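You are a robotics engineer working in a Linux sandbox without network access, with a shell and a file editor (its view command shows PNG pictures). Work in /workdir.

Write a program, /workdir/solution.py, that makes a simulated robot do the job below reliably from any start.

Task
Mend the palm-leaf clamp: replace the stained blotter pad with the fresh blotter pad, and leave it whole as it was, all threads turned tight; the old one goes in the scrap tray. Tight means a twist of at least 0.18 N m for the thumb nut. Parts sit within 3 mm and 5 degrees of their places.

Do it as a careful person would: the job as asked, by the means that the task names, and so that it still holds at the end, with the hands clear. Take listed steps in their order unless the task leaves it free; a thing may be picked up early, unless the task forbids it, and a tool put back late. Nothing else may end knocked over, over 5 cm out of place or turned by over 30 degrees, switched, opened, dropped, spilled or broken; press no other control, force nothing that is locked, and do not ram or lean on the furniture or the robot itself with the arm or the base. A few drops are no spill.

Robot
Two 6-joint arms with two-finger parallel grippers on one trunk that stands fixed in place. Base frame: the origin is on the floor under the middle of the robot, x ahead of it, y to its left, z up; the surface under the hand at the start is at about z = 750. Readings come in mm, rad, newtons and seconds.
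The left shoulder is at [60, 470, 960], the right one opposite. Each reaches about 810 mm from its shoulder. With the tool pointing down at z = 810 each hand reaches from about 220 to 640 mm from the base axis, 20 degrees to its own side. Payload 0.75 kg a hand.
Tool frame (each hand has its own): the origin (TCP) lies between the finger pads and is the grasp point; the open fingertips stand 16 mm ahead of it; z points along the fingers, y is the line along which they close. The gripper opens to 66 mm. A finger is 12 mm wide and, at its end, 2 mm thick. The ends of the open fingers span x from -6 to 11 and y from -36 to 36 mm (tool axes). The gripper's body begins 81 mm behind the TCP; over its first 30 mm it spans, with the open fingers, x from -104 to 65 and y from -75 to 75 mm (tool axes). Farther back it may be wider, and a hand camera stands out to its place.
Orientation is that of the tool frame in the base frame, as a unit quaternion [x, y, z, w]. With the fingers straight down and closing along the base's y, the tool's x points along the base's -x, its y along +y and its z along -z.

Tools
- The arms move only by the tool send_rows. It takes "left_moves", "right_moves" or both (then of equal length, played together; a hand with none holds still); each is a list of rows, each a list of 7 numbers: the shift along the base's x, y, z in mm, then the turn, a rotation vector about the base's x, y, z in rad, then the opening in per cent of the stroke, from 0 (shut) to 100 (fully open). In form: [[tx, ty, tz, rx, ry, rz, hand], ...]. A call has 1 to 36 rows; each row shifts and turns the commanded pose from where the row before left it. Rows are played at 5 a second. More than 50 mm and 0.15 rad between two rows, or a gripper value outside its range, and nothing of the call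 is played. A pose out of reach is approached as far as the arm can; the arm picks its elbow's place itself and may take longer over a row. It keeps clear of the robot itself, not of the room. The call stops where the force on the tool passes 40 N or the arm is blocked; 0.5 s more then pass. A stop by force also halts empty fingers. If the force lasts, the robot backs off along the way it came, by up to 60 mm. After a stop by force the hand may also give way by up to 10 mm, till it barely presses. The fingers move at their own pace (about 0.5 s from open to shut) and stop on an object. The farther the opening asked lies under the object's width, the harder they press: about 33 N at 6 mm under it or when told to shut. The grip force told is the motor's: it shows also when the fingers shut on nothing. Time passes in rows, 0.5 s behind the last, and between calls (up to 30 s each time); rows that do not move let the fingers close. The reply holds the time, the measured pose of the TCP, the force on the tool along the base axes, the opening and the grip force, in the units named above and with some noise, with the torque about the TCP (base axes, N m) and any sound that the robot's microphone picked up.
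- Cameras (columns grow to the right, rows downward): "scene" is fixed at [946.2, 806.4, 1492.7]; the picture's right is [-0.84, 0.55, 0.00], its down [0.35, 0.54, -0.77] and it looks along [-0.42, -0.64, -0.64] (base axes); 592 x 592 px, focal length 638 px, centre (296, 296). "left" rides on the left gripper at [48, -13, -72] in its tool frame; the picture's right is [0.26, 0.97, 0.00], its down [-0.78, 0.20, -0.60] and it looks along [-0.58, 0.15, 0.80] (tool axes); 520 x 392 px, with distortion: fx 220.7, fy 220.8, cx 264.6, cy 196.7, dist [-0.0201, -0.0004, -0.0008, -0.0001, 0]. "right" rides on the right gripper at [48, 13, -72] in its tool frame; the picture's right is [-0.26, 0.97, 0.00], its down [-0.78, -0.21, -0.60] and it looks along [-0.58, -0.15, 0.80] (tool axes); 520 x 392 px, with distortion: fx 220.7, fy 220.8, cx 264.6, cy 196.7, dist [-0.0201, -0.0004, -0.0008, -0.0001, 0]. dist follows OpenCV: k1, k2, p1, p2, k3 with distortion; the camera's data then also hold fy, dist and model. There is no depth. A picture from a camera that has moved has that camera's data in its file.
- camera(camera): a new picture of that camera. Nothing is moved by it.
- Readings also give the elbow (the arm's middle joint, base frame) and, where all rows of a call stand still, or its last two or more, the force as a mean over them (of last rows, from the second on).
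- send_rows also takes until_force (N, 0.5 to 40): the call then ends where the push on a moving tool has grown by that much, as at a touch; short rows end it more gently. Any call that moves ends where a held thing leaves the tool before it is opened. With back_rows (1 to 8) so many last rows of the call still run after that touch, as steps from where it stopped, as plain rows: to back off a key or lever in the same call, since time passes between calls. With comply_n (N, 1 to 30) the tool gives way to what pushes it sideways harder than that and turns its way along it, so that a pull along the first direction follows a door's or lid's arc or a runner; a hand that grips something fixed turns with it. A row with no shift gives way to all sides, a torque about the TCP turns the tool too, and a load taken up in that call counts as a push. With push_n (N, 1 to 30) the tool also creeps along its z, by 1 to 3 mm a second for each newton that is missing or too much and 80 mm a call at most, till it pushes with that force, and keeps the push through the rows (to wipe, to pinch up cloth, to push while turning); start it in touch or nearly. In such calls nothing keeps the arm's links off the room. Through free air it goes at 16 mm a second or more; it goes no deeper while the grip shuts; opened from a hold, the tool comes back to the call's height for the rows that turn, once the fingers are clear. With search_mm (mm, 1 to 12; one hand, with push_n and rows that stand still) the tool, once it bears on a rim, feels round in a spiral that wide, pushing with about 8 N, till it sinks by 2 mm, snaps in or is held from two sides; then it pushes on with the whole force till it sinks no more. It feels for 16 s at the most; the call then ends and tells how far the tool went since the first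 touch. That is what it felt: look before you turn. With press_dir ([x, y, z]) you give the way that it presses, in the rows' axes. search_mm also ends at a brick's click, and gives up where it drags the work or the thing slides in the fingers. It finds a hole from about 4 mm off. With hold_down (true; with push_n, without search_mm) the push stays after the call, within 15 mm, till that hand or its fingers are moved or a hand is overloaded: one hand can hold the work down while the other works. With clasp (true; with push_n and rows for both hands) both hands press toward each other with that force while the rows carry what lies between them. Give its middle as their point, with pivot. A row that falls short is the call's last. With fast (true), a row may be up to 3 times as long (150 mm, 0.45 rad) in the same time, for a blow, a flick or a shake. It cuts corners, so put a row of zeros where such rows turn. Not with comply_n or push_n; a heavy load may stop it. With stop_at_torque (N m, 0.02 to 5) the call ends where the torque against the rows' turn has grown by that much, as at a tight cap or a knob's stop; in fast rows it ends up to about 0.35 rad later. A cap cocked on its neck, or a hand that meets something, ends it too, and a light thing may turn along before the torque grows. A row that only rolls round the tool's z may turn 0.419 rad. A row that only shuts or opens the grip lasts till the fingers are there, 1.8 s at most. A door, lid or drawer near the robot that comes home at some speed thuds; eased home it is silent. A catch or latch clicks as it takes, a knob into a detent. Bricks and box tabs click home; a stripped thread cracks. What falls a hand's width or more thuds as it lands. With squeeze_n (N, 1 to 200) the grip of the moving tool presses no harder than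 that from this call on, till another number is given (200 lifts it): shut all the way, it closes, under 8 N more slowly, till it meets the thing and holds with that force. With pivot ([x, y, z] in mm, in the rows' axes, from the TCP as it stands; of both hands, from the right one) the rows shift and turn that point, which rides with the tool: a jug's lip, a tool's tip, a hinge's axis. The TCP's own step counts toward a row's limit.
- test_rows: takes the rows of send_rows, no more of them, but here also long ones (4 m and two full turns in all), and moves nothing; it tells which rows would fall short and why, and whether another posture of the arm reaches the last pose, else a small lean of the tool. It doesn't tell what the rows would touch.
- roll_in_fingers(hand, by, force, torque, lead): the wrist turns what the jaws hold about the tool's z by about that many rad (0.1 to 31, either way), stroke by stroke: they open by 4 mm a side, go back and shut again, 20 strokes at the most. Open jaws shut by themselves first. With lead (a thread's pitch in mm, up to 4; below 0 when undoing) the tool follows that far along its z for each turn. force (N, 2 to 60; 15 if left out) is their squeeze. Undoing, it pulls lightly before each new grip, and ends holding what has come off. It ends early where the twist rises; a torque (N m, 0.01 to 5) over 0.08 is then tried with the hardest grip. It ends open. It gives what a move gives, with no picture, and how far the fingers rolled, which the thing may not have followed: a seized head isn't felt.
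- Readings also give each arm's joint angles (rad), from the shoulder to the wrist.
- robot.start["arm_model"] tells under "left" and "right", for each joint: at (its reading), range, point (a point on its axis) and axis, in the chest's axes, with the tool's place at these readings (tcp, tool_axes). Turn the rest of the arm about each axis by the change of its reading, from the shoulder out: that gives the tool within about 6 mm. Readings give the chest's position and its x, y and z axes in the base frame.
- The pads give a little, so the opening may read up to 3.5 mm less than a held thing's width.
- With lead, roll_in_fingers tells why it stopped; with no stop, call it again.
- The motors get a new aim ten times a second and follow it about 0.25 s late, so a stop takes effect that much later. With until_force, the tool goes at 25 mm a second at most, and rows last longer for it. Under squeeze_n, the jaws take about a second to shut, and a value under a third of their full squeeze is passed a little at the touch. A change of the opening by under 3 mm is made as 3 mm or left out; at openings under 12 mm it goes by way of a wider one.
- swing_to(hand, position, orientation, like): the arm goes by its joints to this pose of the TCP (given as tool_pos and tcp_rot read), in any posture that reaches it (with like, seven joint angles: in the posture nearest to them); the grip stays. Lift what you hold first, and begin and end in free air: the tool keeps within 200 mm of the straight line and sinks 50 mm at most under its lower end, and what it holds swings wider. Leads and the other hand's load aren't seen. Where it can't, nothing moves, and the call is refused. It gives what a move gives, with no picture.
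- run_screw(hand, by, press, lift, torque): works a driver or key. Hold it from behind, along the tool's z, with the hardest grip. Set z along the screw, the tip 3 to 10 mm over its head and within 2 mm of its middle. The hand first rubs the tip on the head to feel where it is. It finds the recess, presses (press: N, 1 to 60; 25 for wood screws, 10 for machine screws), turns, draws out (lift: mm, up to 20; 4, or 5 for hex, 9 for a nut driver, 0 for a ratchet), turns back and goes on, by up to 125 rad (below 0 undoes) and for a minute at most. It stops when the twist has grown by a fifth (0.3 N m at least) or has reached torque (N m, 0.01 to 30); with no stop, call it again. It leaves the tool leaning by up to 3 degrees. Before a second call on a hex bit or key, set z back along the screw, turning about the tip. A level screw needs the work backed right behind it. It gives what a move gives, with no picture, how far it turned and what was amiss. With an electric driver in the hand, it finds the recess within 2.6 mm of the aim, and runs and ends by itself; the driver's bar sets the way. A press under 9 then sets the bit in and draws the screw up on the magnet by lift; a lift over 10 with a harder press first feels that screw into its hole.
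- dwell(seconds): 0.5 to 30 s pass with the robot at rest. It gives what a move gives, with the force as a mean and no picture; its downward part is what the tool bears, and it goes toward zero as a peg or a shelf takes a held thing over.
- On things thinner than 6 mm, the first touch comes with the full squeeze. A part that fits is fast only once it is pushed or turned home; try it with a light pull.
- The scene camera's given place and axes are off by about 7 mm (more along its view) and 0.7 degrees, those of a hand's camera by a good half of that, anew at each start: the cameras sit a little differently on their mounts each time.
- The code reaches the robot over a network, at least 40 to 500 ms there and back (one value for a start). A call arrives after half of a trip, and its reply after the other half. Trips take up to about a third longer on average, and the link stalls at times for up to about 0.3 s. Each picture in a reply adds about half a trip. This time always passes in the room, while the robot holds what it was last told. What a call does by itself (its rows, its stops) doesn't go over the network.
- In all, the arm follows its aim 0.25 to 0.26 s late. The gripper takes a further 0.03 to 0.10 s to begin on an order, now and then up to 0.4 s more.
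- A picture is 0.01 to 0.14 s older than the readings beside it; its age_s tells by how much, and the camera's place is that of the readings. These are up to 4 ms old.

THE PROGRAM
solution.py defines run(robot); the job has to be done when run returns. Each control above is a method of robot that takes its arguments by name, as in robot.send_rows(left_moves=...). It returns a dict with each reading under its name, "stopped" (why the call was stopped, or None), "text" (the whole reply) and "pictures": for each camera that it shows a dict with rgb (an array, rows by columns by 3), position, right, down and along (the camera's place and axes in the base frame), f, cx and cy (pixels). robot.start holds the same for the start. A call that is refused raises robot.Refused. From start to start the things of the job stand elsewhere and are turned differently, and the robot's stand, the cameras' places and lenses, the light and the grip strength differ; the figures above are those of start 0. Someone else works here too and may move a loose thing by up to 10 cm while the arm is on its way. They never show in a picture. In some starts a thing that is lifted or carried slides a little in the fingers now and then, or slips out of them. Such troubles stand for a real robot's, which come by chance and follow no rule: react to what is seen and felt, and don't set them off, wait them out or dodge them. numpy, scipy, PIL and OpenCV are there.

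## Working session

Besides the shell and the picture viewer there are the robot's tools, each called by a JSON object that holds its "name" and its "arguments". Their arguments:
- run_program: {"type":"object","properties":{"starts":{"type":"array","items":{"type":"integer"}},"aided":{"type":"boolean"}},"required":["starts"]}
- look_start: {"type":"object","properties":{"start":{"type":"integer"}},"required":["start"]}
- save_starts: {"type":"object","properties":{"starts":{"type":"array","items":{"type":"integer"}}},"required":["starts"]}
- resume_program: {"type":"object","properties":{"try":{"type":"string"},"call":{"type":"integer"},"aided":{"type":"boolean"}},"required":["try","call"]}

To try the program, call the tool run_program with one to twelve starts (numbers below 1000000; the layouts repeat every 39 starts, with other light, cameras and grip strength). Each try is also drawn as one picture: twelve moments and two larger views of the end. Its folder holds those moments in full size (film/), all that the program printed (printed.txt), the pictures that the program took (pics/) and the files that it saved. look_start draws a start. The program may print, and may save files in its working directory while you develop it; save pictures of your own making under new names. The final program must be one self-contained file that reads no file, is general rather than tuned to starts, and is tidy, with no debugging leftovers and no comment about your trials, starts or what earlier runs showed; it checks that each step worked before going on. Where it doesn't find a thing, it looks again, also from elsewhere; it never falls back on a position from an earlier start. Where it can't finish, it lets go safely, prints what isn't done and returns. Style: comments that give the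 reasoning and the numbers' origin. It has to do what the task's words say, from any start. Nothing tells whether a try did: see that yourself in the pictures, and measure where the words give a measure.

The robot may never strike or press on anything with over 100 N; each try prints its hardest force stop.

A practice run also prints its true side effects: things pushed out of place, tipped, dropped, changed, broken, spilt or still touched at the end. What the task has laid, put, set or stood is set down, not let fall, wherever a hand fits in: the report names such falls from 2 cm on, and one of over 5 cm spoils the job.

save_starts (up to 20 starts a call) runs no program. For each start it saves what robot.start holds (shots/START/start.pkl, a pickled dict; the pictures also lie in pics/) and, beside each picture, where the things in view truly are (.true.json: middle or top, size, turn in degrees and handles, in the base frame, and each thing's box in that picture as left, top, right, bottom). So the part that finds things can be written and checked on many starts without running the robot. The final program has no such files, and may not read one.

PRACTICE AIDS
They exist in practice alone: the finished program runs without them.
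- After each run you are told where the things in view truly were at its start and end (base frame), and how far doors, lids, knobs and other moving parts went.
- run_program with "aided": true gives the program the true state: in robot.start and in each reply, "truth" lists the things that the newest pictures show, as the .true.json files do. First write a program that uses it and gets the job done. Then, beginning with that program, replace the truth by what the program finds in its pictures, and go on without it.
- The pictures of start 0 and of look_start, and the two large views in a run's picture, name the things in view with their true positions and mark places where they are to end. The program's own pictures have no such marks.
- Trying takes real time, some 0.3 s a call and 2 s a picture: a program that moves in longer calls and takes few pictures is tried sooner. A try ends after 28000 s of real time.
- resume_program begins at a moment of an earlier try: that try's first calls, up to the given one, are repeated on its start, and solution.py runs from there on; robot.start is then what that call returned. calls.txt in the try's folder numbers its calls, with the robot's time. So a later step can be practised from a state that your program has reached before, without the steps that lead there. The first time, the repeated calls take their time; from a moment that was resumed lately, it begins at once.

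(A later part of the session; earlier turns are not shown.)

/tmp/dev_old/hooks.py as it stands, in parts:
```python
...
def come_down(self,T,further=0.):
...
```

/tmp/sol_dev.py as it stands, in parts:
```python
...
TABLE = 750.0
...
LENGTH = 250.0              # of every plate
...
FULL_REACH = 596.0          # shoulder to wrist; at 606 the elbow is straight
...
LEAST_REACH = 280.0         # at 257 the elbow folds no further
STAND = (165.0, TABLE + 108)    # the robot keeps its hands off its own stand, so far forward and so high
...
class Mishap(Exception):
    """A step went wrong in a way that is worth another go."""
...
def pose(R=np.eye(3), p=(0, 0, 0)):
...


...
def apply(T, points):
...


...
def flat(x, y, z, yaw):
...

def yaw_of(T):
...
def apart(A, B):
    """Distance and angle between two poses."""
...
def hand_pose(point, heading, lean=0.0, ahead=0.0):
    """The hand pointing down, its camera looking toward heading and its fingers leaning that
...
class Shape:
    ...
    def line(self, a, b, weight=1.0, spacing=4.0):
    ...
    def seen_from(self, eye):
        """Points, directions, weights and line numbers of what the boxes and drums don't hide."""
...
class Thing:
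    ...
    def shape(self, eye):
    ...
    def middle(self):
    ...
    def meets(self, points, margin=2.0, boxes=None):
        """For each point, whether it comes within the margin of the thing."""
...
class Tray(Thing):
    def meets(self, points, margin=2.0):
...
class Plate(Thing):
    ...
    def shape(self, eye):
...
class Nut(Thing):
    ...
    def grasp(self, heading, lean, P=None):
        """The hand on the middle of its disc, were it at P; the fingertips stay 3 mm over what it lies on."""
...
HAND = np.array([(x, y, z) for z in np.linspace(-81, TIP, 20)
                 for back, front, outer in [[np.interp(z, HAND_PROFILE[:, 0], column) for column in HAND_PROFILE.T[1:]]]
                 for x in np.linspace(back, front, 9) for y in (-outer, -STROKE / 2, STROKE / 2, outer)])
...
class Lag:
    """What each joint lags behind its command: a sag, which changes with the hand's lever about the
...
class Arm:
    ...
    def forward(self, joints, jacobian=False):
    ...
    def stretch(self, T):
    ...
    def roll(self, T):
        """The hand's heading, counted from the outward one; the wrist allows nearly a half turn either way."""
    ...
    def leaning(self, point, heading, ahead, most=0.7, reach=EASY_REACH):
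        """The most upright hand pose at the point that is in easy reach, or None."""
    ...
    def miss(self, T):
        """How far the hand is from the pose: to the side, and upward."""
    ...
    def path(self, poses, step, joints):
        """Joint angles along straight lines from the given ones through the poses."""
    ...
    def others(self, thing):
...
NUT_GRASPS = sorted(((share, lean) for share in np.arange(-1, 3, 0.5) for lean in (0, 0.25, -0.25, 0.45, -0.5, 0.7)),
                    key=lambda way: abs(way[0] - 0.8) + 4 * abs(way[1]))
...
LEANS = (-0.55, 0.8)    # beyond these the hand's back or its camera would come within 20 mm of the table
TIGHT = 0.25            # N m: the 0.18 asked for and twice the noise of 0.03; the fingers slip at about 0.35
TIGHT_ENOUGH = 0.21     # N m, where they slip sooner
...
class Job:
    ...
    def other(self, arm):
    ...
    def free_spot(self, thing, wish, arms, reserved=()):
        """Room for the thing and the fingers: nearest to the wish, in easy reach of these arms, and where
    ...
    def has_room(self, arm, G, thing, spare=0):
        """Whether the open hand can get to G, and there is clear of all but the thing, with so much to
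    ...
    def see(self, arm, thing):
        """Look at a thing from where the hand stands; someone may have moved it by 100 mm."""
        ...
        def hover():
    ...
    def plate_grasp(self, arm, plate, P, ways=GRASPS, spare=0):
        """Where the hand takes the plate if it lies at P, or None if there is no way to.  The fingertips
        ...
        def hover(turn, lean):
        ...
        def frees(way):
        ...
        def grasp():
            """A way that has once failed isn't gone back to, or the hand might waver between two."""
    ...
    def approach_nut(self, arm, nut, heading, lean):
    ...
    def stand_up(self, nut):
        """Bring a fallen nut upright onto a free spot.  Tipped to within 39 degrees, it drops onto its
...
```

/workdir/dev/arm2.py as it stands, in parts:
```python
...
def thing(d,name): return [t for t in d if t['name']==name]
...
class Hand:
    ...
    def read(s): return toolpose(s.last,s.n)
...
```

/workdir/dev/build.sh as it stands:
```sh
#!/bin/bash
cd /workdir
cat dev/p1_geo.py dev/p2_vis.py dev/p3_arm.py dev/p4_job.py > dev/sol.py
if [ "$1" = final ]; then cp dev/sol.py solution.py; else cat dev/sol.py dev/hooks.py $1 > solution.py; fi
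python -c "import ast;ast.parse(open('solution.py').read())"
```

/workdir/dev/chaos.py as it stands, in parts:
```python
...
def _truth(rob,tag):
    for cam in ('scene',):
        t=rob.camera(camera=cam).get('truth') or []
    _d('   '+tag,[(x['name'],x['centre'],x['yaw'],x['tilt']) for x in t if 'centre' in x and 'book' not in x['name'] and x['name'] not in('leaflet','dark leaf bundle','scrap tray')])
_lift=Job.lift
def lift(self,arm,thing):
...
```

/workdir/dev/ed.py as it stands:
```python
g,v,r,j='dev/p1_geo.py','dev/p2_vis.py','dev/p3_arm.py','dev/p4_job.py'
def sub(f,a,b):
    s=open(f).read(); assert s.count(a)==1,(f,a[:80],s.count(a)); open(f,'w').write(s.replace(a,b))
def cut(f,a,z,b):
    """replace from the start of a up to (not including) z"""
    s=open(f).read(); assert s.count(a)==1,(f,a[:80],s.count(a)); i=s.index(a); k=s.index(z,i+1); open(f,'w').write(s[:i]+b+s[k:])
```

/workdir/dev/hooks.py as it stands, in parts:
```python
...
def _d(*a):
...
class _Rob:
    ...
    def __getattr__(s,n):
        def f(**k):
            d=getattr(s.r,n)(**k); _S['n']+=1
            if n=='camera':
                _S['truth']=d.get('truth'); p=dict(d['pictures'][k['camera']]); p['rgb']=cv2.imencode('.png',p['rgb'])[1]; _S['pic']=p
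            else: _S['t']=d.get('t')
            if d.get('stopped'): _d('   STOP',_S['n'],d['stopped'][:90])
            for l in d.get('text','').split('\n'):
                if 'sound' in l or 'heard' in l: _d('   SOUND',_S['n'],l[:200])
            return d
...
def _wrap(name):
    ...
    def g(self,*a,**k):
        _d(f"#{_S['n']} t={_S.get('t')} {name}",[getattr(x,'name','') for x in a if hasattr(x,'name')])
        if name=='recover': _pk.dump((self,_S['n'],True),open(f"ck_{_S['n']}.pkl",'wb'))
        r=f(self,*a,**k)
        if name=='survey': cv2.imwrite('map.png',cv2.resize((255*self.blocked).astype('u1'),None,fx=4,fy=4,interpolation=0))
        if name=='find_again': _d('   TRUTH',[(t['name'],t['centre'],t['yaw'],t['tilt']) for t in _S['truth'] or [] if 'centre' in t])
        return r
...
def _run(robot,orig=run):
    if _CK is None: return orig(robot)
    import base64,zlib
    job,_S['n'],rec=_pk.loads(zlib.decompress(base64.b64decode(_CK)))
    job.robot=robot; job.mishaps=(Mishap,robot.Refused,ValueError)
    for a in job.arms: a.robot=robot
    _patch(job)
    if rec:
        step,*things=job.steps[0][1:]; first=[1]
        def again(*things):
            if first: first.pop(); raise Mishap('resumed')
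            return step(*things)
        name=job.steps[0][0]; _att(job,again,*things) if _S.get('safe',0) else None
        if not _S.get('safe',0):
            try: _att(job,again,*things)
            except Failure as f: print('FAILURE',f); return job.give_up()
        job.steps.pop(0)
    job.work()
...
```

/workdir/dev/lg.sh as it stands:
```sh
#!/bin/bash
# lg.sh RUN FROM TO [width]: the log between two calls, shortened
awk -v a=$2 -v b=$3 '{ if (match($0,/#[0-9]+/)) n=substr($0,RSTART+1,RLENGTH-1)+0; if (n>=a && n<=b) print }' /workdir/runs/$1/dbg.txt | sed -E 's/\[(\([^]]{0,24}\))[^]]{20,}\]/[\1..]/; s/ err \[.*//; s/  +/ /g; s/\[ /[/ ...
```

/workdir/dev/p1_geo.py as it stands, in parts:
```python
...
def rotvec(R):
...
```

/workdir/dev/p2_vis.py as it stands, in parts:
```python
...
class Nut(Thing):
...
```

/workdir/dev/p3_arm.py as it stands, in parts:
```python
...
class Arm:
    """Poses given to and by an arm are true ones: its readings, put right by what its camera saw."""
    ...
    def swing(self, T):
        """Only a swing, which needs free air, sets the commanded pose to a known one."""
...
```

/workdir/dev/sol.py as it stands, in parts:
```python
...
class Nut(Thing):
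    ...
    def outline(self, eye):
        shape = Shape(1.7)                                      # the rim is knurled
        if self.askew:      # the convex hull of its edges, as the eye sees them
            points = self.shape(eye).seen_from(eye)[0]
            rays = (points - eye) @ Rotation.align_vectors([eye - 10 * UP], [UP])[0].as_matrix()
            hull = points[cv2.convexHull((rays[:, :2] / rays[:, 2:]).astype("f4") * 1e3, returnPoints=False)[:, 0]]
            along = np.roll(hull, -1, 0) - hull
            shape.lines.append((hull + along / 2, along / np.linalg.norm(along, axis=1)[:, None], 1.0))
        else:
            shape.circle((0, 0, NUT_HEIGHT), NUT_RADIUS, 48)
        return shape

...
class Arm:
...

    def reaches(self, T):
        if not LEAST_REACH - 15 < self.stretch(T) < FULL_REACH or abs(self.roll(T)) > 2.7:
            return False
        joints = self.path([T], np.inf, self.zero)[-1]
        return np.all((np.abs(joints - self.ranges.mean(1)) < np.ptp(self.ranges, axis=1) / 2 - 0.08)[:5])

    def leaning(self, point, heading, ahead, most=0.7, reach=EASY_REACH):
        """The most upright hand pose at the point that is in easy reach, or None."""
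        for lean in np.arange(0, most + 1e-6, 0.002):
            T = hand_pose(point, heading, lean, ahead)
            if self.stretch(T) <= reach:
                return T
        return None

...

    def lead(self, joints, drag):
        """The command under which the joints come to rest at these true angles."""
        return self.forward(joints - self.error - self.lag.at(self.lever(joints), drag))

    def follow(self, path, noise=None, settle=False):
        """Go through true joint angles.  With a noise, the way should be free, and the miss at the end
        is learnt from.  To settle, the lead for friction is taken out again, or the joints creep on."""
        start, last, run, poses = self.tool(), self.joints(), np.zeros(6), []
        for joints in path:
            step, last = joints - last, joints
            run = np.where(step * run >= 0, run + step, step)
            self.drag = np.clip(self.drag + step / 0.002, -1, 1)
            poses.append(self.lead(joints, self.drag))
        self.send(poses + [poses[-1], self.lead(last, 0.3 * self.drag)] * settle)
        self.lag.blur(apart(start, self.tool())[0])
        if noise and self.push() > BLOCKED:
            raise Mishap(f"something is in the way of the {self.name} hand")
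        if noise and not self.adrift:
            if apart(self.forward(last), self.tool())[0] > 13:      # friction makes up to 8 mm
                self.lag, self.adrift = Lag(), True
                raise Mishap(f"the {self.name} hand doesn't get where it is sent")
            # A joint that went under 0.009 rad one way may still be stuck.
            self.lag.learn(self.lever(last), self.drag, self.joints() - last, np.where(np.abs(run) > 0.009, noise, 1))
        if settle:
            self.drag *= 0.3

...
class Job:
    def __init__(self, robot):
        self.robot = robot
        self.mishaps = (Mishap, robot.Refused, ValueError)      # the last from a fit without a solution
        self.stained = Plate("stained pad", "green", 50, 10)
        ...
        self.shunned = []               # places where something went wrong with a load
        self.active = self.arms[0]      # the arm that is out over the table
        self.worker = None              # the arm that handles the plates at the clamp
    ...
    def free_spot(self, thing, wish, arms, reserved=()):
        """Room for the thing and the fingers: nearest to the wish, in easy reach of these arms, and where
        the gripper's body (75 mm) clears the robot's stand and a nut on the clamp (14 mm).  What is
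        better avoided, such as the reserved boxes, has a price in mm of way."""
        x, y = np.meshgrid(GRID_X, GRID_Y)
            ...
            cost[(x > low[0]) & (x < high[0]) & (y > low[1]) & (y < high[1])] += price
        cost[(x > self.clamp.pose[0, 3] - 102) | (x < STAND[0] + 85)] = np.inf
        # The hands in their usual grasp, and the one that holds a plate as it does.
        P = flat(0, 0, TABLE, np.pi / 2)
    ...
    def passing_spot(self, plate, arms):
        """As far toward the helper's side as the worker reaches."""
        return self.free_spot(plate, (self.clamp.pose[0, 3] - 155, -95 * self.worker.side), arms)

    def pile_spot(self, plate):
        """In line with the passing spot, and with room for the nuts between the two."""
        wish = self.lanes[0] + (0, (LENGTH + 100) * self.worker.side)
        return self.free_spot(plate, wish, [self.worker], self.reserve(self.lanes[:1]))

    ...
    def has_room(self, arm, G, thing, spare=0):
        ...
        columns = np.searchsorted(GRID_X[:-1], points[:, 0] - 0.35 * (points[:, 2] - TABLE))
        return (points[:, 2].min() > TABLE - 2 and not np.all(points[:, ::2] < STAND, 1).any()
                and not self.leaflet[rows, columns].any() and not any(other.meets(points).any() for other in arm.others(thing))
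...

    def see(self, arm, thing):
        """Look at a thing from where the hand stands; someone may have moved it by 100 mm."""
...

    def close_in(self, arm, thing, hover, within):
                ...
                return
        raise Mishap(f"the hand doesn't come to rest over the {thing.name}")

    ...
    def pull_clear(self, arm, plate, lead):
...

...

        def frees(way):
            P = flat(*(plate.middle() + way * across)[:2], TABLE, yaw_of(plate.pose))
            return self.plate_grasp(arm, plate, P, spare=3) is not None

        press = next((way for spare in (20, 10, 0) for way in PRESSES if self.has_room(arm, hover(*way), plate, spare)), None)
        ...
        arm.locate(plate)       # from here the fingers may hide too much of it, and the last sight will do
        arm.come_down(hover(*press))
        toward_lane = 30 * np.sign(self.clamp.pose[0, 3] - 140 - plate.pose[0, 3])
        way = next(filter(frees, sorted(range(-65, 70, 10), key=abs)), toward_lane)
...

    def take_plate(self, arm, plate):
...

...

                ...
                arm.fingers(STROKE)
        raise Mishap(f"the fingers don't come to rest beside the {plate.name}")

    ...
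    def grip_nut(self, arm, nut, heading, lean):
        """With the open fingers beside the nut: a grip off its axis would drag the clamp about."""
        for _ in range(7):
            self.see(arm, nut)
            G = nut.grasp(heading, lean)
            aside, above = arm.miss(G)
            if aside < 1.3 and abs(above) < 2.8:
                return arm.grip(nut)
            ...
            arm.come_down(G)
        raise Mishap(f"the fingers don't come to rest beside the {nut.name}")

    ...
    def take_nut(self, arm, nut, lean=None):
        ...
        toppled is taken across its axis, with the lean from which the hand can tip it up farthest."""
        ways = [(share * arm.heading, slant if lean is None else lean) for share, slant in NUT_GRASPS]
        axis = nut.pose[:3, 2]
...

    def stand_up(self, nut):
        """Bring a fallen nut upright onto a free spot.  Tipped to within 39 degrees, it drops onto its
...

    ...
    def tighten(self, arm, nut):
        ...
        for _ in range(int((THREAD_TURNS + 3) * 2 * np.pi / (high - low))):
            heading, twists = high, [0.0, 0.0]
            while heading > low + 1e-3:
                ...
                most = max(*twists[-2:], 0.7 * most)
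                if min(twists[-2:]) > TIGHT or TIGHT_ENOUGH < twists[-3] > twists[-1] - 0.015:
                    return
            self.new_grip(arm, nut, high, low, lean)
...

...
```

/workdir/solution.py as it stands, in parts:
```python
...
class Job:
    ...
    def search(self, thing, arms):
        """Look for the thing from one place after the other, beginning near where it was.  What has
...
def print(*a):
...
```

```bash
cd /workdir && dev/lg.sh 036_start100 36 46 170; python dev/mv.py 036_start100 'clamp bed' | cut -c1-600; python dev/mv.py 036_start79 'clamp bed' | cut -c1-600;  dev/lg.sh 036_start92 712 729 170; for s in 78 79 90 80 92 100 107 83 94; do python dev/tq.py 036_start$s | tail -2 | cut -c1-200; done
```

```text
 #36 move r [330. -130. 1040.] miss [0.5 0.7 -1.6] [-0.1 0.2 -0.1] F [-3.8, -7.4, -4.3] r 487
 #37 see r scrap tray [(0.91, 1)] OK [377.9 -367. 750. ] 89.5 true [380.0, -375.0, 761.0] -90.0 0
#37 t=60.3 search ['fresh pad']
 #38 move r [330. -130. 1040.] miss [0.3 -0.2 0.8] [0.2 0.2 -0.3] F [5.6, 8.2, 2.5] r 487
 #39 see r fresh pad [(1.0, 0)] OK [540.4 -366. 750. ] 88.8 true [544.0, -368.0, 755.0] -90.0 0
=== #39 t=63.0 STEP take the left nut off
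#39 t=63.0 unscrew ['left', 'left nut']
 #40 move r [230. -330. 990.] miss [0.4 -0. -0. ] [0.4 -0.1 0. ] F [-0.2, 0.8, 3.2] r 318
 #41 move l [409. 30. 910.] miss [0. -1.2 13.8] [-1.2 -0.6 -0.1] F [1.2, -1.4, 3.5] r 581
!!! #41 Trying again: the left hand doesn't get where it is sent.
 #44 move l [406. 32. 981.] miss [0.2 0.4 -5.8] [0.7 0.7 -0.1] F [1.5, -2.4, -4.7] r 595
#44 t=75.8 unscrew ['left', 'left nut']
 #45 move l [403. 36. 983.] miss [0.8 -0.5 -5.7] [0.5 0.3 -0. ] F [13.7, -16.5, 3.0] r 595
36_start100 clamp bed #573-578 [-1.  2.] tighten ['left', 'left nut'] | #711-717 [-2.  0.] tighten ['right', 'right nut'] | #743-750 [-3. -1.] tighten ['right', 'right nut'] | #768-777 [-2. -1.] tighten ['right', 'right nut']
036_start79 clamp bed #705-718 [-3.  0.] take_nut ['left', 'right nut'] | #803-808 [0. 2.] tighten ['left', 'right nut']
 #712 sweep [-0.5 -1.4 0.6] [-0.2 -0.2 0.3] F [-10.9, 10.6, 0.2] Mz 0.06 gap 25.2
 #714 sweep [1.5 1.4 0.6] [0. 0.2 -0.4] F [-8.6, 13.3, -0.4] Mz -0.06 gap 49.1
 #715 see l right nut [(1.0, 0)] OK [453.2 -1.9 842.1] 89.9 true [460.0, 0.0, 849.0] 108.0 0
 #716 down l [450. -2. 865.] miss [1.6 -0.7 4.3] [-0.2 -0.1 0.2] F [-9.4, 12.9, 0.1] r 581
 #717 see l right nut [(1.0, 0)] OK [453. -1.7 841.9] 89.9 true [460.0, 0.0, 849.0] 108.0 0
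 #718 down l [450. -1. 865.] miss [-0.7 -1.4 -1.1] [0. 0.2 0.1] F [-8.2, 10.3, -1.7] r 580
 #719 see l right nut [(1.0, 0)] OK [452.8 -1.7 841.9] 89.9 true [460.0, 0.0, 849.0] 108.0 0
 #720 down l [450. -1. 865.] miss [0.2 0.3 3.6] [-0.4 -0.2 -0.2] F [-9.4, 12.2, -1.0] r 580
 #721 see l right nut [(1.0, 0)] OK [452.8 -1.8 841.6] 89.9 true [460.0, 0.0, 849.0] 108.0 0
 #722 down l [450. -2. 865.] miss [0. -1.6 -2. ] [-0.2 -0.1 -0.2] F [2.3, -2.2, 1.1] r 580
 #723 see l right nut [(1.0, 0)] OK [453.1 -1.8 841.8] 89.9 true [460.0, 0.0, 849.0] 108.0 0
 #724 down l [450. -2. 865.] miss [-0.5 1.1 2.5] [-0. -0.1 0.1] F [-0.3, 0.9, 1.2] r 581
 #725 see l right nut [(1.0, 0)] OK [453. -2.3 841. ] 89.9 true [460.0, 0.0, 849.0] 108.0 0
 #726 down l [450. -2. 864.] miss [0.3 -1.2 1.5] [-0.1 -0.1 0.2] F [-9.4, 13.3, -0.3] r 581
 #727 see l right nut [(1.0, 0)] OK [452.9 -1.9 841.9] 89.9 true [460.0, 0.0, 849.0] 108.0 0
 #728 down l [450. -2. 865.] miss [-0.1 -1. -2.3] [0. 0.2 -0.2] F [-7.7, 9.7, -1.8] r 581
!!! #728 Trying again: the fingers don't come to rest beside the right nut.
036_start78 left  25 base 0.05 last [0.06, 0.1, 0.24, 0.25, 0.31, 0.3] beyond 5 turns 111.0
036_start78 right 25 base 0.05 last [0.06, 0.19, 0.27, 0.3, 0.32, 0.39] beyond 5 turns 134.0
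036_start79 left  24 base 0.04 last [0.15, 0.24, 0.25, 0.2, 0.31, 0.33] beyond 5 turns 107.0
036_start79 right 25 base 0.05 last [0.03, 0.04, 0.17, 0.3, 0.34, 0.29] beyond 5 turns 130.0
036_start90 left  24 base 0.05 last [0.14, 0.2, 0.26, 0.28, 0.35, 0.36] beyond 5 turns 115.0
036_start90 right 27 base 0.02 last [0.03, 0.07, 0.2, 0.25, 0.34, 0.42] beyond 5 turns 294.0
036_start80 left  26 base 0.02 last [0.11, 0.24, 0.23, 0.29, 0.26, 0.28] beyond 5 turns 109.0
036_start80 right 26 base 0.08 last [0.03, 0.25, 0.26, 0.28, 0.34, 0.38] beyond 5 turns 137.0
036_start92 left  27 base 0.03 last [0.11, 0.18, 0.23, 0.26, 0.34, 0.38] beyond 5 turns 120.0
036_start92 right 23 base 0.08 last [0.06, 0.03, 0.2, 0.34, 0.31, 0.34] beyond 5 turns 131.0
036_start100 left  25 base 0.04 last [0.0, 0.07, 0.24, 0.26, 0.29, 0.32] beyond 5 turns 129.0
036_start100 right 28 base 0.02 last [0.03, 0.06, 0.15, 0.22, 0.31, 0.36] beyond 5 turns 132.0
036_start107 left  28 base 0.02 last [-0.02, 0.05, 0.14, 0.29, 0.24, 0.3] beyond 5 turns 265.0
036_start107 right 23 base 0.03 last [0.03, 0.07, 0.19, 0.25, 0.31, 0.35] beyond 5 turns 121.0
036_start83 left  24 base 0.02 last [0.03, 0.05, 0.07, 0.24, 0.23, 0.22] beyond 5 turns 99.0
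036_start83 right 23 base 0.05 last [0.05, 0.02, 0.06, 0.18, 0.3, 0.35] beyond 5 turns 118.0
036_start94 left  25 base 0.06 last [0.13, 0.24, 0.27, 0.28, 0.35, 0.39] beyond 5 turns 113.0
036_start94 right 27 base 0.01 last [-0.01, 0.02, 0.1, 0.25, 0.31, 0.32] beyond 5 turns 117.0
```

View /workdir/runs/036_start100/film.png

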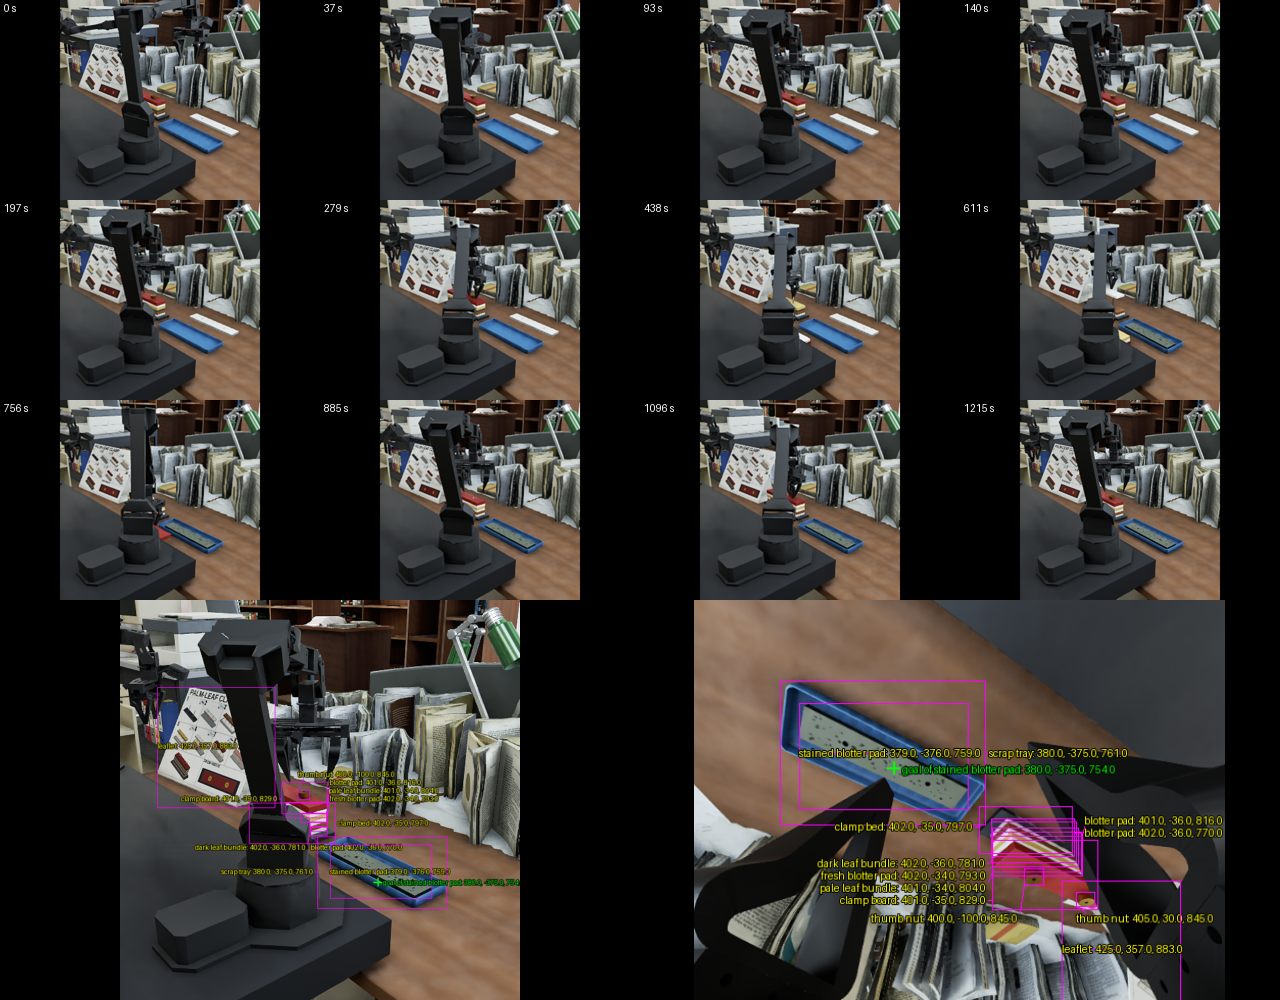

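```bash
cd /workdir && dev/lg.sh 036_start100 696 780 150 | grep -v 'move\|down' | head -80
```

```text
 #696 sweep [4. 0.2 -0. ] [0.3 0.1 0.5] F [2.5, 1.4, -5.9] Mz 0.02 gap 25.2
 #698 sweep [1.9 0.4 -1.1] [-0.2 -0.1 -0.2] F [6.0, 5.1, -0.8] Mz 0.02 gap 49.2
 #699 see r right nut [(1.0, 0)] OK [404.6 -95.7 841.3] 89.7 true [408.0, -97.0, 849.0] -67.0 0
 #701 see r right nut [(1.0, 0)] OK [404.9 -95.8 841.1] 89.7 true [408.0, -97.0, 849.0] -67.0 0
 #703 see r right nut [(1.0, 0)] OK [404.9 -95.9 841.4] 89.7 true [408.0, -97.0, 849.0] -67.0 0
 #705 sweep [0.9 3.5 -1.5] [0.1 -0.1 0.9] F [-2.2, -0.7, -8.9] Mz 0.05 gap 25.2
 #706 sweep [4.3 0.2 -2. ] [0.4 0.2 -0.1] F [5.4, 4.7, -6.1] Mz -0.01 gap 25.2
 #708 sweep [0.7 -0.5 -4.6] [-0.2 0.4 -0.1] F [4.8, 4.4, -2.2] Mz 0.04 gap 49.2
 #709 see r right nut [(1.0, 0)] OK [404.1 -96.1 840.9] 89.7 true [407.0, -98.0, 848.0] 113.0 0
 #711 see r right nut [(1.0, 0)] OK [404.3 -96.1 840.8] 89.7 true [407.0, -98.0, 848.0] 113.0 0
 #713 sweep [1.3 1.5 0. ] [-0. -0.1 0.4] F [-1.7, -3.9, -8.7] Mz 0.02 gap 25.2
 #714 sweep [2.6 0.3 -0.1] [0.3 0.2 0.1] F [3.2, 2.3, -4.0] Mz 0.01 gap 25.2
 #716 sweep [1.9 -0.6 -1.7] [-0.1 0. -0.2] F [5.6, 6.9, -0.2] Mz 0.04 gap 49.2
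 #717 see r right nut [(1.0, 0)] OK [404.2 -96.1 840.3] 89.7 true [407.0, -98.0, 848.0] -67.0 0
 #719 see r right nut [(1.0, 0)] OK [404.3 -96.3 840.3] 89.7 true [407.0, -98.0, 848.0] -67.0 0
 #721 sweep [1.4 1.5 0.2] [-0.1 0.1 0.1] F [-2.9, -3.5, -5.6] Mz 0.01 gap 25.2
 #722 sweep [3. 0.2 -0.2] [0.1 0.2 0.4] F [0.0, -1.1, -3.3] Mz 0.02 gap 25.2
 #724 sweep [0.8 -0.1 -3.5] [-0.2 0.1 -0.4] F [6.5, 6.7, -1.1] Mz 0.02 gap 49.2
 #725 see r right nut [(1.0, 0)] OK [403.9 -96.6 839.6] 89.7 true [407.0, -98.0, 847.0] 113.0 0
 #727 see r right nut [(1.0, 0)] OK [403.9 -96.5 839.7] 89.7 true [407.0, -98.0, 847.0] 113.0 0
 #729 sweep [1.8 1.5 0.1] [-0. 0. 0.3] F [-0.7, -0.1, -2.5] Mz 0.06 gap 25.2
 #730 sweep [3.2 -0.1 -0.2] [0.2 0.2 0.2] F [4.0, 3.2, -2.7] Mz 0.02 gap 25.2
 #731 sweep [3.2 -0.1 -0.3] [0.1 0.2 0.2] F [0.6, -1.7, -3.8] Mz 0.05 gap 25.2
 #733 sweep [1. 0.2 -2.2] [-0.2 0.1 -0.3] F [6.8, 6.6, -0.7] Mz 0.01 gap 49.2
 #734 see r right nut [(1.0, 0)] OK [403.9 -96.7 839.4] 89.7 true [407.0, -98.0, 847.0] -67.0 0
 #736 sweep [1. 1.4 -2.6] [-0. -0.1 0.6] F [1.9, 1.8, -3.1] Mz 0.07 gap 25.2
 #737 sweep [0.9 -0.2 -2.8] [-0.1 0.4 0.5] F [-2.1, -2.5, -2.5] Mz -0.01 gap 25.2
 #738 sweep [1. -0.3 -2.8] [-0.1 0.4 0.2] F [3.7, 3.2, -0.4] Mz 0.04 gap 25.2
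 #740 sweep [0.9 -0.1 -3.2] [-0.2 0.1 -0.3] F [3.5, 3.1, -1.3] Mz 0.01 gap 49.2
 #741 see r right nut [(1.0, 0)] OK [402. -97. 838.9] 89.7 true [405.0, -99.0, 846.0] 113.0 0
 #743 see r right nut [(1.0, 0)] OK [401.8 -97.3 838.7] 89.7 true [405.0, -99.0, 846.0] 113.0 0
 #745 sweep [0.5 1.6 -1.7] [-0. 0. 0.5] F [2.4, 2.7, -8.5] Mz 0.06 gap 25.2
 #746 sweep [0.6 -0.1 -2.1] [-0.2 0.5 0.6] F [3.3, 0.9, -5.7] Mz 0.08 gap 25.2
 #747 sweep [0.6 -0.2 -2.1] [-0.2 0.4 0.2] F [-1.0, -2.5, -4.3] Mz 0.07 gap 25.2
 #749 sweep [1.1 -0.2 -2.3] [-0.2 0.1 -0.2] F [4.4, 3.3, -0.5] Mz 0.03 gap 49.2
 #750 see r right nut [(1.0, 0)] OK [399.1 -98. 838.4] 89.7 true [402.0, -99.0, 846.0] -66.0 0
 #752 see r right nut [(1.0, 0)] OK [398.9 -98.3 838.4] 89.7 true [402.0, -99.0, 846.0] -66.0 0
 #754 sweep [1.3 2.2 1.1] [0.2 -0.4 0.6] F [-1.5, -3.1, -0.1] Mz 0.01 gap 25.2
 #755 sweep [3.7 0.8 0.8] [0.2 -0.2 0.6] F [-3.8, -4.4, 0.7] Mz 0.04 gap 25.2
 #756 sweep [3.8 0.4 0.7] [0.2 0.2 0.4] F [1.5, 1.5, -0.1] Mz 0.06 gap 25.2
 #758 sweep [1.1 -0.4 -2.2] [-0.2 0.2 -0.3] F [6.3, 6.5, -0.8] Mz 0.01 gap 49.2
 #759 see r right nut [(1.0, 0)] OK [399. -98.1 837.8] 89.7 true [402.0, -99.0, 845.0] 114.0 0
 #761 sweep [0.6 0.9 -2.1] [0. 0.1 0.4] F [0.7, 0.4, -1.3] Mz 0.0 gap 25.2
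 #762 sweep [1.4 -0.1 -2.4] [0.1 0.5 0.2] F [4.1, 2.6, -0.2] Mz 0.03 gap 25.2
 #763 sweep [1.4 -0.1 -2.4] [-0. 0.5 0. ] F [0.6, -2.5, 0.4] Mz 0.03 gap 25.2
 #765 sweep [0.3 -0.8 -4.2] [-0.4 0.3 -0.2] F [1.9, 1.7, -3.1] Mz 0.02 gap 49.2
 #766 see r right nut [(1.0, 0)] OK [397.4 -99. 837.5] 89.7 true [400.0, -100.0, 845.0] -66.0 0
 #768 see r right nut [(1.0, 0)] OK [397.6 -98.6 837.6] 89.7 true [400.0, -100.0, 845.0] -66.0 0
 #770 sweep [0.6 0.9 -0.5] [0.1 -0.2 0.5] F [2.6, 3.6, -4.6] Mz 0.06 gap 25.2
 #771 sweep [1. 1.2 -0.5] [0.1 -0.2 1.2] F [0.9, 0.0, -4.1] Mz 0.15 gap 25.2
 #772 sweep [1.1 1. -0.6] [-0. -0.1 2. ] F [3.5, 3.3, -5.2] Mz 0.22 gap 25.2
 #773 sweep [1.3 0.7 -0.7] [0. -0.1 2.4] F [-1.1, -3.2, -5.9] Mz 0.31 gap 25.2
 #774 sweep [1.4 0.6 -0.8] [0. -0. 2.5] F [-2.7, -4.0, -5.4] Mz 0.36 gap 25.2
 #777 see r right nut [(1.0, 0)] OK [398.2 -97.7 837. ] 89.7 true [400.0, -100.0, 845.0] 162.0 0
=== #779 t=1208.3 STEP look the clamp over
```

```bash
cd /workdir && python - <<'E'
import sys; sys.path.insert(0,'dev')
from ed import *
# 1 outline
sub(v,"            points = self.shape(eye).seen_from(eye)[0]\n","            points = np.vstack([line[0] for line in self.shape(eye).lines])\n")
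sub(j,"self.mishaps = (Mishap, robot.Refused, ValueError)      # the last from a fit without a solution",
      "self.mishaps = (Mishap, robot.Refused, ValueError, cv2.error)       # the last two from a fit gone astray")
# 2 stand in the read frame
cut(r,"    def reaches(self, T):","    def leaning(",'''    def stand_gap(self, T):
        """How far the hand at T may yet go toward the robot's stand.  The robot reckons that from its
        readings, and keeps a hand that leans along the stand farther off, by 35 mm for each rad."""
        points = apply(self.forward(self.path([T], np.inf, self.zero)[-1] - self.error), HAND)
        return points[points[:, 2] < STAND[1], 0].min(initial=np.inf) - STAND[0] - 35 * abs(T[1, 2])

    def reaches(self, T):
        if not LEAST_REACH - 15 < self.stretch(T) < FULL_REACH or abs(self.roll(T)) > 2.7:
            return False
        joints = self.path([T], np.inf, self.zero)[-1]
        return np.all((np.abs(joints - self.ranges.mean(1)) < np.ptp(self.ranges, axis=1) / 2 - 0.08)[:5])

''')
cut(j,"        return (points[:, 2].min() > TABLE - 2 and not np.all","    def see(",'''        return (points[:, 2].min() > TABLE - 2 and not self.leaflet[rows, columns].any()
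                and not any(other.meets(points).any() for other in arm.others(thing))
                and arm.reaches(G) and arm.stand_gap(G) > spare)

''')
sub(j,"        cost[(x > self.clamp.pose[0, 3] - 102) | (x < STAND[0] + 85)] = np.inf\n",
'''        least_x = max(270 - arm.stand_gap(hand_pose((260, wish[1], TABLE + 20), arm.heading)) for arm in arms)
        cost[(x > self.clamp.pose[0, 3] - 102) | (x < least_x)] = np.inf
''')
sub(j,"the gripper's body (75 mm) clears the robot's stand and a nut on the clamp (14 mm).  What is\n        better avoided,",
      "the gripper's body (75 mm) clears a nut on the clamp (14 mm) and, by 10 mm, the robot's stand.\n        What is better avoided,")
sub(j,'''        """As far toward the helper's side as the worker reaches."""
        return self.free_spot(plate, (self.clamp.pose[0, 3] - 155, -95 * self.worker.side), arms)''',
'''        """As far toward the helper's side as the worker reaches, and midway between the stand and the
        tray, as the two arms may disagree by over 10 mm."""
        return self.free_spot(plate, (self.clamp.pose[0, 3] - 140, -95 * self.worker.side), arms)''')
sub(j,'''        wish = self.lanes[0] + (0, (LENGTH + 100) * self.worker.side)
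''','''        wish = min(self.lanes[0][0], self.clamp.pose[0, 3] - 155), self.lanes[0][1] + (LENGTH + 100) * self.worker.side
''')
# 3 stuck
sub(r,'''                self.lag, self.adrift = Lag(), True
                raise Mishap(f"the {self.name} hand doesn't get where it is sent")
''','''                raise self.astray(f"the {self.name} hand doesn't get where it is sent")
''')
sub(r,"    def lead(self, joints, drag):",'''    def astray(self, what):
        """The robot may have cut a command short without a word, and that spoils what was learnt since."""
        self.lag, self.adrift = Lag(), True
        return Mishap(what)

    def lead(self, joints, drag):''')
sub(j,'''raise Mishap(f"the hand doesn't come to rest over the {thing.name}")''','''raise arm.astray(f"the hand doesn't come to rest over the {thing.name}")''')
sub(j,'''raise Mishap(f"the fingers don't come to rest beside the {plate.name}")''','''raise arm.astray(f"the fingers don't come to rest beside the {plate.name}")''')
sub(j,'''raise Mishap(f"the fingers don't come to rest beside the {nut.name}")''','''raise arm.astray(f"the fingers don't come to rest beside the {nut.name}")''')
sub(j,'''        for _ in range(7):
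            self.see(arm, nut)
            G = nut.grasp(heading, lean)
            aside, above = arm.miss(G)
            if aside < 1.3 and abs(above) < 2.8:''','''        for within in np.linspace(1.2, 2.0, 8):
            self.see(arm, nut)
            G = nut.grasp(heading, lean)
            aside, above = arm.miss(G)
            if aside < within and abs(above) < 2.8:''')
# 4 take_nut
cut(j,"        ways = [(share * arm.heading, slant if lean is None else lean) for share, slant in NUT_GRASPS]","    def stand_up(",
'''        choices = [[(share * arm.heading, slant if lean is None else lean) for share, slant in NUT_GRASPS]]
        axis = nut.pose[:3, 2]
        if axis[2] < 0.95:
            toward = np.arctan2(axis[1], axis[0]) if axis[2] > -0.95 else arm.heading
            half_turns = np.round((arm.heading - toward) / np.pi)
            tip = np.arccos(axis[2]) * (-1) ** half_turns
            best = np.clip(np.mean(LEANS) - tip / 2, *LEANS)
            slants = sorted(np.r_[best, -0.3, 0.0, 0.25, 0.45], key=lambda slant: abs(slant - best))
            choices.insert(0, [(toward + np.pi * half_turns, slant) for slant in slants])
        for way, spare in ((way, spare) for ways in choices for spare in (6, 1) for way in ways):
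            G = nut.grasp(*way)
            if all(np.any(np.greater(apart(G, T), (8, 0.1))) for T in self.failed) and self.has_room(arm, G, nut, spare):
                self.failed.append(G)
                self.approach_nut(arm, nut, *way)
                self.failed = []
                return self.lift(arm, nut)
        self.lost, self.failed = nut, []        # so it is looked at anew, and moved to a better place
        raise Mishap(f"the hand can't get at the {nut.name}")

''')
sub(j,"        self.active = self.arms[0] ","        self.failed = []                # poses in which the hand didn't get hold of a loose nut\n        self.active = self.arms[0] ")
# 5 pull_clear
sub(j,'''        def frees(way):
            P = flat(*(plate.middle() + way * across)[:2], TABLE, yaw_of(plate.pose))
            return self.plate_grasp(arm, plate, P, spare=3) is not None
''','''        def frees(way):
            P = flat(*(plate.middle() + way * across)[:2], TABLE, yaw_of(plate.pose))
            return self.plate_grasp(arm, plate, P, spare=4) is not None
''')
sub(j,'''        arm.come_down(hover(*press))
        toward_lane''','''        if self.plate_grasp(arm, plate, plate.pose, spare=1) is not None:       # the other arm had misjudged it
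            return
        arm.come_down(hover(*press))
        toward_lane''')
# 6 tighten
sub(j,"heading, twists = high, [0.0, 0.0]","heading, twists = high, [0.0] * 3")
sub(j,"                if min(twists[-2:]) > TIGHT or TIGHT_ENOUGH < twists[-3] > twists[-1] - 0.015:\n",
      "                slipping = np.mean(twists[-4:]) > TIGHT_ENOUGH and twists[-1] < twists[-4] + 0.02\n                if min(twists[-2:]) > TIGHT or slipping:\n")
s=open('dev/hooks.py').read()
s=s.replace("(t['name'],t['centre'],t['yaw'],t['tilt']) for t in _S['truth'] or [] if 'centre' in t]","(t['name'],t['centre'],t.get('yaw'),t.get('tilt')) for t in _S['truth'] or [] if 'centre' in t]")
s=s.replace("if 'sound' in l or 'heard' in l: _d('   SOUND',_S['n'],l[:200])","if 'sound' in l or 'heard' in l or 'short' in l or 'reach' in l: _d('   SOUND',_S['n'],l[:200])")
s=s.replace("job.mishaps=(Mishap,robot.Refused,ValueError)","job.mishaps=(Mishap,robot.Refused,ValueError,cv2.error); job.__dict__.setdefault('failed',[])")
open('dev/hooks.py','w').write(s)
s=open('dev/chaos.py').read().replace("x['yaw'],x['tilt']","x.get('yaw'),x.get('tilt')"); open('dev/chaos.py','w').write(s)
E
dev/build.sh; python dev/maps.py 036 030 | cut -c1-150; cat dev/rq.py; python dev/rq.py 2 1.2 030_start89:122,921
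```

```text
030_start40 [459. 114.] Tl(320, 115) N(290, 130) Tl(290, 95) N(290, 95) P(290, 280) H(310, -70) l1 r1 p1 n2 n3
030_start41 [510. 115.] Tl(370, 115) N(340, 145) Tl(340, 110) N(340, 110) P(340, 295) H(340, -55) l1 r1 p1 n2 n3
030_start48 [499. 111.] Tl(360, 110) N(340, 145) Tl(360, 110) N(340, 110) P(340, 295) H(340, -55) l1 r1 p1 n2 n3
/workdir/runs/030_start49 TypeError("'NoneType' object is not subscriptable")
030_start49 [409. 112.] Tl(295, 80) N(265, 25) Tl(295, 80) N(265, -10) P(265, 175)
030_start50 [513. 167.] Tl(375, 165) N(340, 145) Tl(345, 180) N(340, 110) P(340, 295) H(340, -55) l1 r1 p1 n2 n3
030_start69 [404. 163.] Tl(290, 165) N(255, 100) Tl(290, 165) N(255, 65) P(255, 250) H(265, -90) l1 r1 p1 n2 n2
030_start71 [413. 164.] TlNone N(260, 105) TlNone N(260, 70) P(260, 255) H(265, -90) l1 r1 p1 n2 n2
030_start73 [404.  16.] TlNone N(260, 105) Tr(290, -45) N(265, -250) P(260, 255) H(265, -90) l1 r1 p1 n2 n5
030_start76 [518. 113.] Tl(380, 115) N(355, 155) Tl(380, 115) N(355, 120) P(355, 305) H(355, -45) l1 r1 p1 n2 n3
030_start77 [457.  64.] Tl(315, 65) N(290, 130) Tl(315, 65) N(290, 95) P(290, 280) H(310, -70) l1 r1 p1 n2 n3
030_start82 [412. 116.] Tl(295, 115) N(260, 105) Tl(295, 145) N(260, 70) P(260, 255) H(265, -90) l1 r1 p1 n2 n2
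030_start89 [513. 166.] Tl(375, 165) N(340, 145) Tl(345, 180) N(340, 110) P(340, 295) H(340, -55) l1 r1 p1 n2 n3
36_start100 [409. -35.] TlNone N(265, 250) TrNone N(260, -105) P(260, -255) H(265, 90) l1 r1 p1 n3 n2
36_start107 [456. 163.] Tl(315, 165) N(300, 125) Tl(315, 165) N(300, 90) P(300, 275) H(300, -75) l1 r1 p1 n2 n3
36_start108 [405. 163.] Tl(290, 165) N(260, 105) Tl(290, 165) N(260, 70) P(260, 255) H(265, -90) l1 r1 p1 n2 n2
36_start128 [514. 166.] Tl(375, 165) N(340, 145) Tl(345, 180) N(340, 110) P(340, 295) H(340, -55) l1 r1 p1 n2 n3
036_start78 [406.  64.] Tl(290, 65) N(260, 105) TlNone N(260, 70) P(260, 255) H(265, -90) l1 r1 p1 n2 n2
036_start79 [459. 114.] Tl(320, 115) N(290, 130) Tl(290, 95) N(290, 95) P(290, 280) H(310, -70) l1 r1 p1 n2 n3
036_start80 [511. 117.] Tl(370, 115) N(340, 145) Tl(340, 110) N(340, 110) P(340, 295) H(340, -55) l1 r1 p1 n2 n3
036_start83 [426.  64.] Tl(310, 65) N(320, 65) Tl(310, 100) N(320, 100) P(270, 195) H(275, -85) l1 r1 p1 n0 n0
/workdir/runs/036_start88 TypeError("'NoneType' object is not subscriptable")
036_start88 [408. 113.] TlNone N(265, 25) TlNone N(265, -10) P(265, 175)
036_start90 [411.  15.] Tl(295, 45) N(260, 105) Tr(295, -45) N(265, -250) P(260, 255) H(265, -90) l1 r1 p1 n2 n3
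036_start92 [455.  62.] Tl(315, 60) N(300, 125) Tl(315, 60) N(300, 90) P(300, 275) H(300, -75) l1 r1 p1 n2 n3
036_start94 [415.  15.] Tl(300, 50) N(260, 105) Tr(275, -45) N(275, -245) P(260, 255) H(275, -85) l1 r1 p1 n2 n6
"""rq.py cols scale RUN:n,n,nc ... : overlays from several runs"""
import sys; sys.path.insert(0,'/workdir/dev')
from rp import *
ims=[]
for spec in sys.argv[3:]:
    run,ns=spec.split(':'); log={e['n']:e for e in load(run)}
    for n in ns.split(','):
        arm,thing,view,ok,P=replay(log[int(n.rstrip('c'))]); print(run,n,thing.name,ok,[m[2:] for m in M],getattr(sol,'DBG',[])[-1:])
        Ts=[(max(M,key=lambda m:m[2])[1],(0,255,0) if ok else (0,0,255))] if M else []
        im=draw(view,thing,Ts,colour=n.endswith('c')); cv2.putText(im,run[4:]+' '+n,(5,30),0,1,(0,255,255),2); ims.append(im)
mont(ims,int(sys.argv[1]),'/workdir/v/a.png',float(sys.argv[2])/2)
030_start89 122 left nut True [(0.43, 16), (0.0, 0), (0.57, 9), (0.66, 2), (0.65, 9), (0.58, 5), (0.0, 1), (0.8, 14), (0.79, 11), (0.94, 28), (0.55, 2), (0.6, 4), (0.63, 1), (0.84, 0), (0.72, 7), (0.71, 0), (0.66, 0), (0.88, 6), (0.92, 0), (0.89, 15), (0.79, 0), (0.7, 10), (0.69, 0), (0.54, 21), (0.44, 0), (0.43, 0), (0.29, 0), (0.46, 0), (0.56, 0), (0.43, 0), (0.5, 0), (0.5, 0), (0.31, 0), (0.5, 0), (0.37, 0), (0.64, 18), (0.46, 0), (0.51, 5), (0.4, 0), (0.49, 0), (0.6, 0), (0.63, 11), (0.5, 6), (0.56, 4), (0.54, 4), (0.65, 0), (0.66, 1), (0.58, 0), (0.66, 0), (0.65, 0), (0.65, 0), (0.6, 0), (0.67, 0), (0.65, 2), (0.67, 0), (0.61, 0), (0.55, 0), (0.79, 0), (0.69, 0), (0.8, 0), (0.64, 0), (0.59, 2), (0.71, 0), (0.55, 3), (0.57, 0), (0.7, 0), (0.69, 0)] []
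030_start89 921 right nut True [(1.0, 0), (1.0, 1), (0.57, 0), (0.54, 0), (0.46, 0), (0.0, 0), (0.0, 0), (0.0, 0), (0.0, 0), (0.0, 0), (0.48, 0), (0.58, 11), (0.58, 2), (0.43, 0), (0.5, 9), (0.46, 0), (0.0, 12), (0.0, 0), (0.0, 7), (0.51, 0), (0.46, 0), (0.43, 0), (0.53, 5), (1.0, 2), (0.56, 2), (0.37, 4), (1.0, 20), (1.0, 20), (0.0, 1), (0.0, 1), (0.0, 1), (1.0, 19), (1.0, 19), (0.43, 5), (0.36, 1), (0.47, 12), (0.47, 8), (0.42, 5), (0.0, 2), (0.37, 13), (0.0, 7), (0.36, 3), (0.41, 13), (0.42, 4), (0.45, 31), (1.0, 5), (0.62, 3), (0.59, 12), (1.0, 35), (1.0, 34), (0.0, 7), (0.0, 23), (0.0, 10), (1.0, 33), (1.0, 34), (0.41, 6), (0.58, 8), (0.49, 31), (0.36, 14), (0.29, 4), (0.0, 5), (0.0, 0), (0.0, 4), (0.19, 0), (0.4, 23), (0.45, 26), (0.41, 5)] []
```

View /workdir/v/a.png

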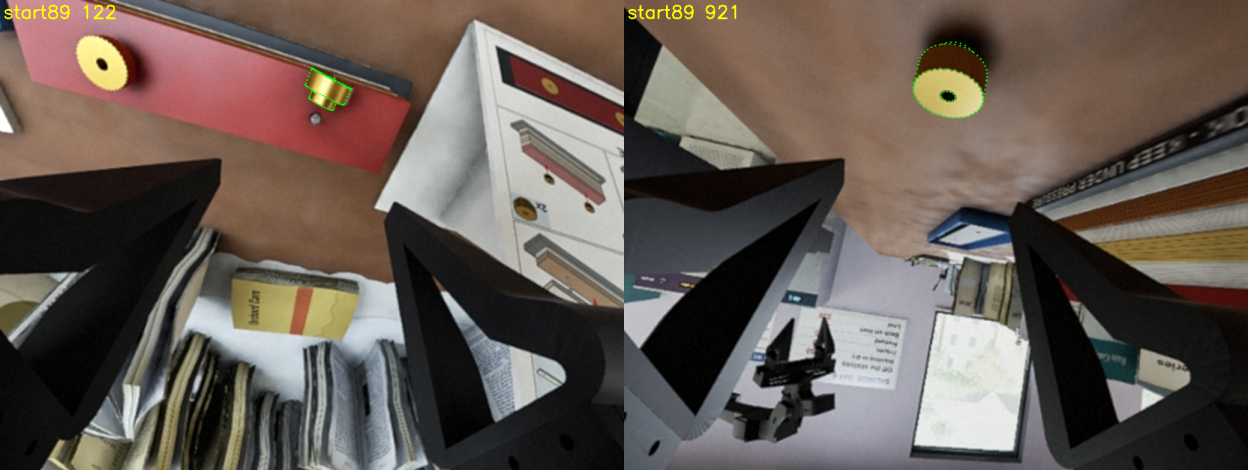

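```bash
cd /workdir && cat dev/p1_geo.py dev/p2_vis.py dev/p3_arm.py > solution.py && cat >> solution.py <<'E'

def run(robot):
    f=open('out.txt','w')
    arm=Arm(robot,'left',[])
    arm.swing(hand_pose((300,100,900),arm.heading)); C=arm.command
    def ok(T):
        mid=T.copy(); mid[0,3]=320
        rows=[[*(mid[:3,3]-C[:3,3]).tolist(),*rotvec(mid[:3,:3]@C[:3,:3].T).tolist(),100],[*(T[:3,3]-mid[:3,3]).tolist(),0,0,0,100]]
        return robot.test_rows(left_moves=rows)['text']
    import re
    for h in (1,0,.5,-.5,1.5,2,-1):
      out=[]
      for l in (-.55,-.4,-.25,-.12,0,.12,.25,.4,.6,.8):
        N=Nut('n',0); T=N.grasp(h*arm.heading,l,flat(150,120,TABLE,0)); t=ok(T)
        m=re.search(r'row 2: ([^;]*); short by ([\d.]+)',t)
        if not m or 'row 1' in t: out.append(f'{l}:?'); continue
        lim=150+float(m.group(2)); T=N.grasp(h*arm.heading,l,flat(lim,120,TABLE,0))
        out.append(f"{l}:{lim:.0f}({arm.stand_gap(T):+.0f}){'' if 'body' in m.group(1) else '!'}")
      print(h,' '.join(out),file=f,flush=True)
E
```

```text
(no output)
```

{"name": "run_program", "arguments": {"starts": [0], "aided": true}}

```text
start 0: the program ran to its end; ended at 31 s after 71 calls; force stops 0; side effects: none; picture: runs/038_start0/film.png
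truly, at the start (base frame, mm): blotter pad middle [410.0, 65.0, 770.0], turned -90.0 degrees; dark leaf bundle middle [410.0, 65.0, 781.0], turned -90.0 degrees; fresh blotter pad middle [494.0, -174.0, 755.0], turned -91.0 degrees; pale leaf bundle middle [410.0, 65.0, 804.0], turned -90.0 degrees; blotter pad middle [410.0, 65.0, 816.0], turned -90.0 degrees; clamp board middle [410.0, 65.0, 829.0], turned -90.0 degrees; thumb nut middle [410.0, 130.0, 845.0], turned -90.0 degrees; thumb nut middle [410.0, 0.0, 845.0], turned -90.0 degrees; stained blotter pad middle [410.0, 65.0, 793.0], turned -90.0 degrees; scrap top [380.0, -275.0, 754.0], turned -90.0 degrees; clamp bed middle [410.0, 65.0, 797.0], turned -90.0 degrees; leaflet middle [428.0, 453.0, 883.0], turned -91.0 degrees; scrap tray middle [380.0, -275.0, 761.0], turned -90.0 degrees; fanned book middle [680.0, -12.0, 853.0], turned -71.0 degrees; toppled book middle [718.0, 175.0, 765.0], turned -174.0 degrees
truly, at the end (base frame, mm): blotter pad middle [410.0, 65.0, 770.0], turned -90.0 degrees; dark leaf bundle middle [410.0, 65.0, 781.0], turned -90.0 degrees; fresh blotter pad middle [494.0, -174.0, 755.0], turned -91.0 degrees; pale leaf bundle middle [410.0, 65.0, 804.0], turned -90.0 degrees; blotter pad middle [410.0, 65.0, 816.0], turned -90.0 degrees; clamp board middle [410.0, 65.0, 829.0], turned -90.0 degrees; thumb nut middle [410.0, 130.0, 845.0], turned -90.0 degrees; thumb nut middle [410.0, 0.0, 845.0], turned -90.0 degrees; stained blotter pad middle [410.0, 65.0, 793.0], turned -90.0 degrees; scrap top [380.0, -275.0, 754.0], turned -90.0 degrees; clamp bed middle [410.0, 65.0, 797.0], turned -90.0 degrees; scrap tray middle [380.0, -275.0, 761.0], turned -90.0 degrees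; leaflet middle [428.0, 453.0, 883.0], turned -91.0 degrees; fanned book middle [680.0, -12.0, 853.0], turned -71.0 degrees; toppled book middle [718.0, 175.0, 765.0], turned -174.0 degrees
```

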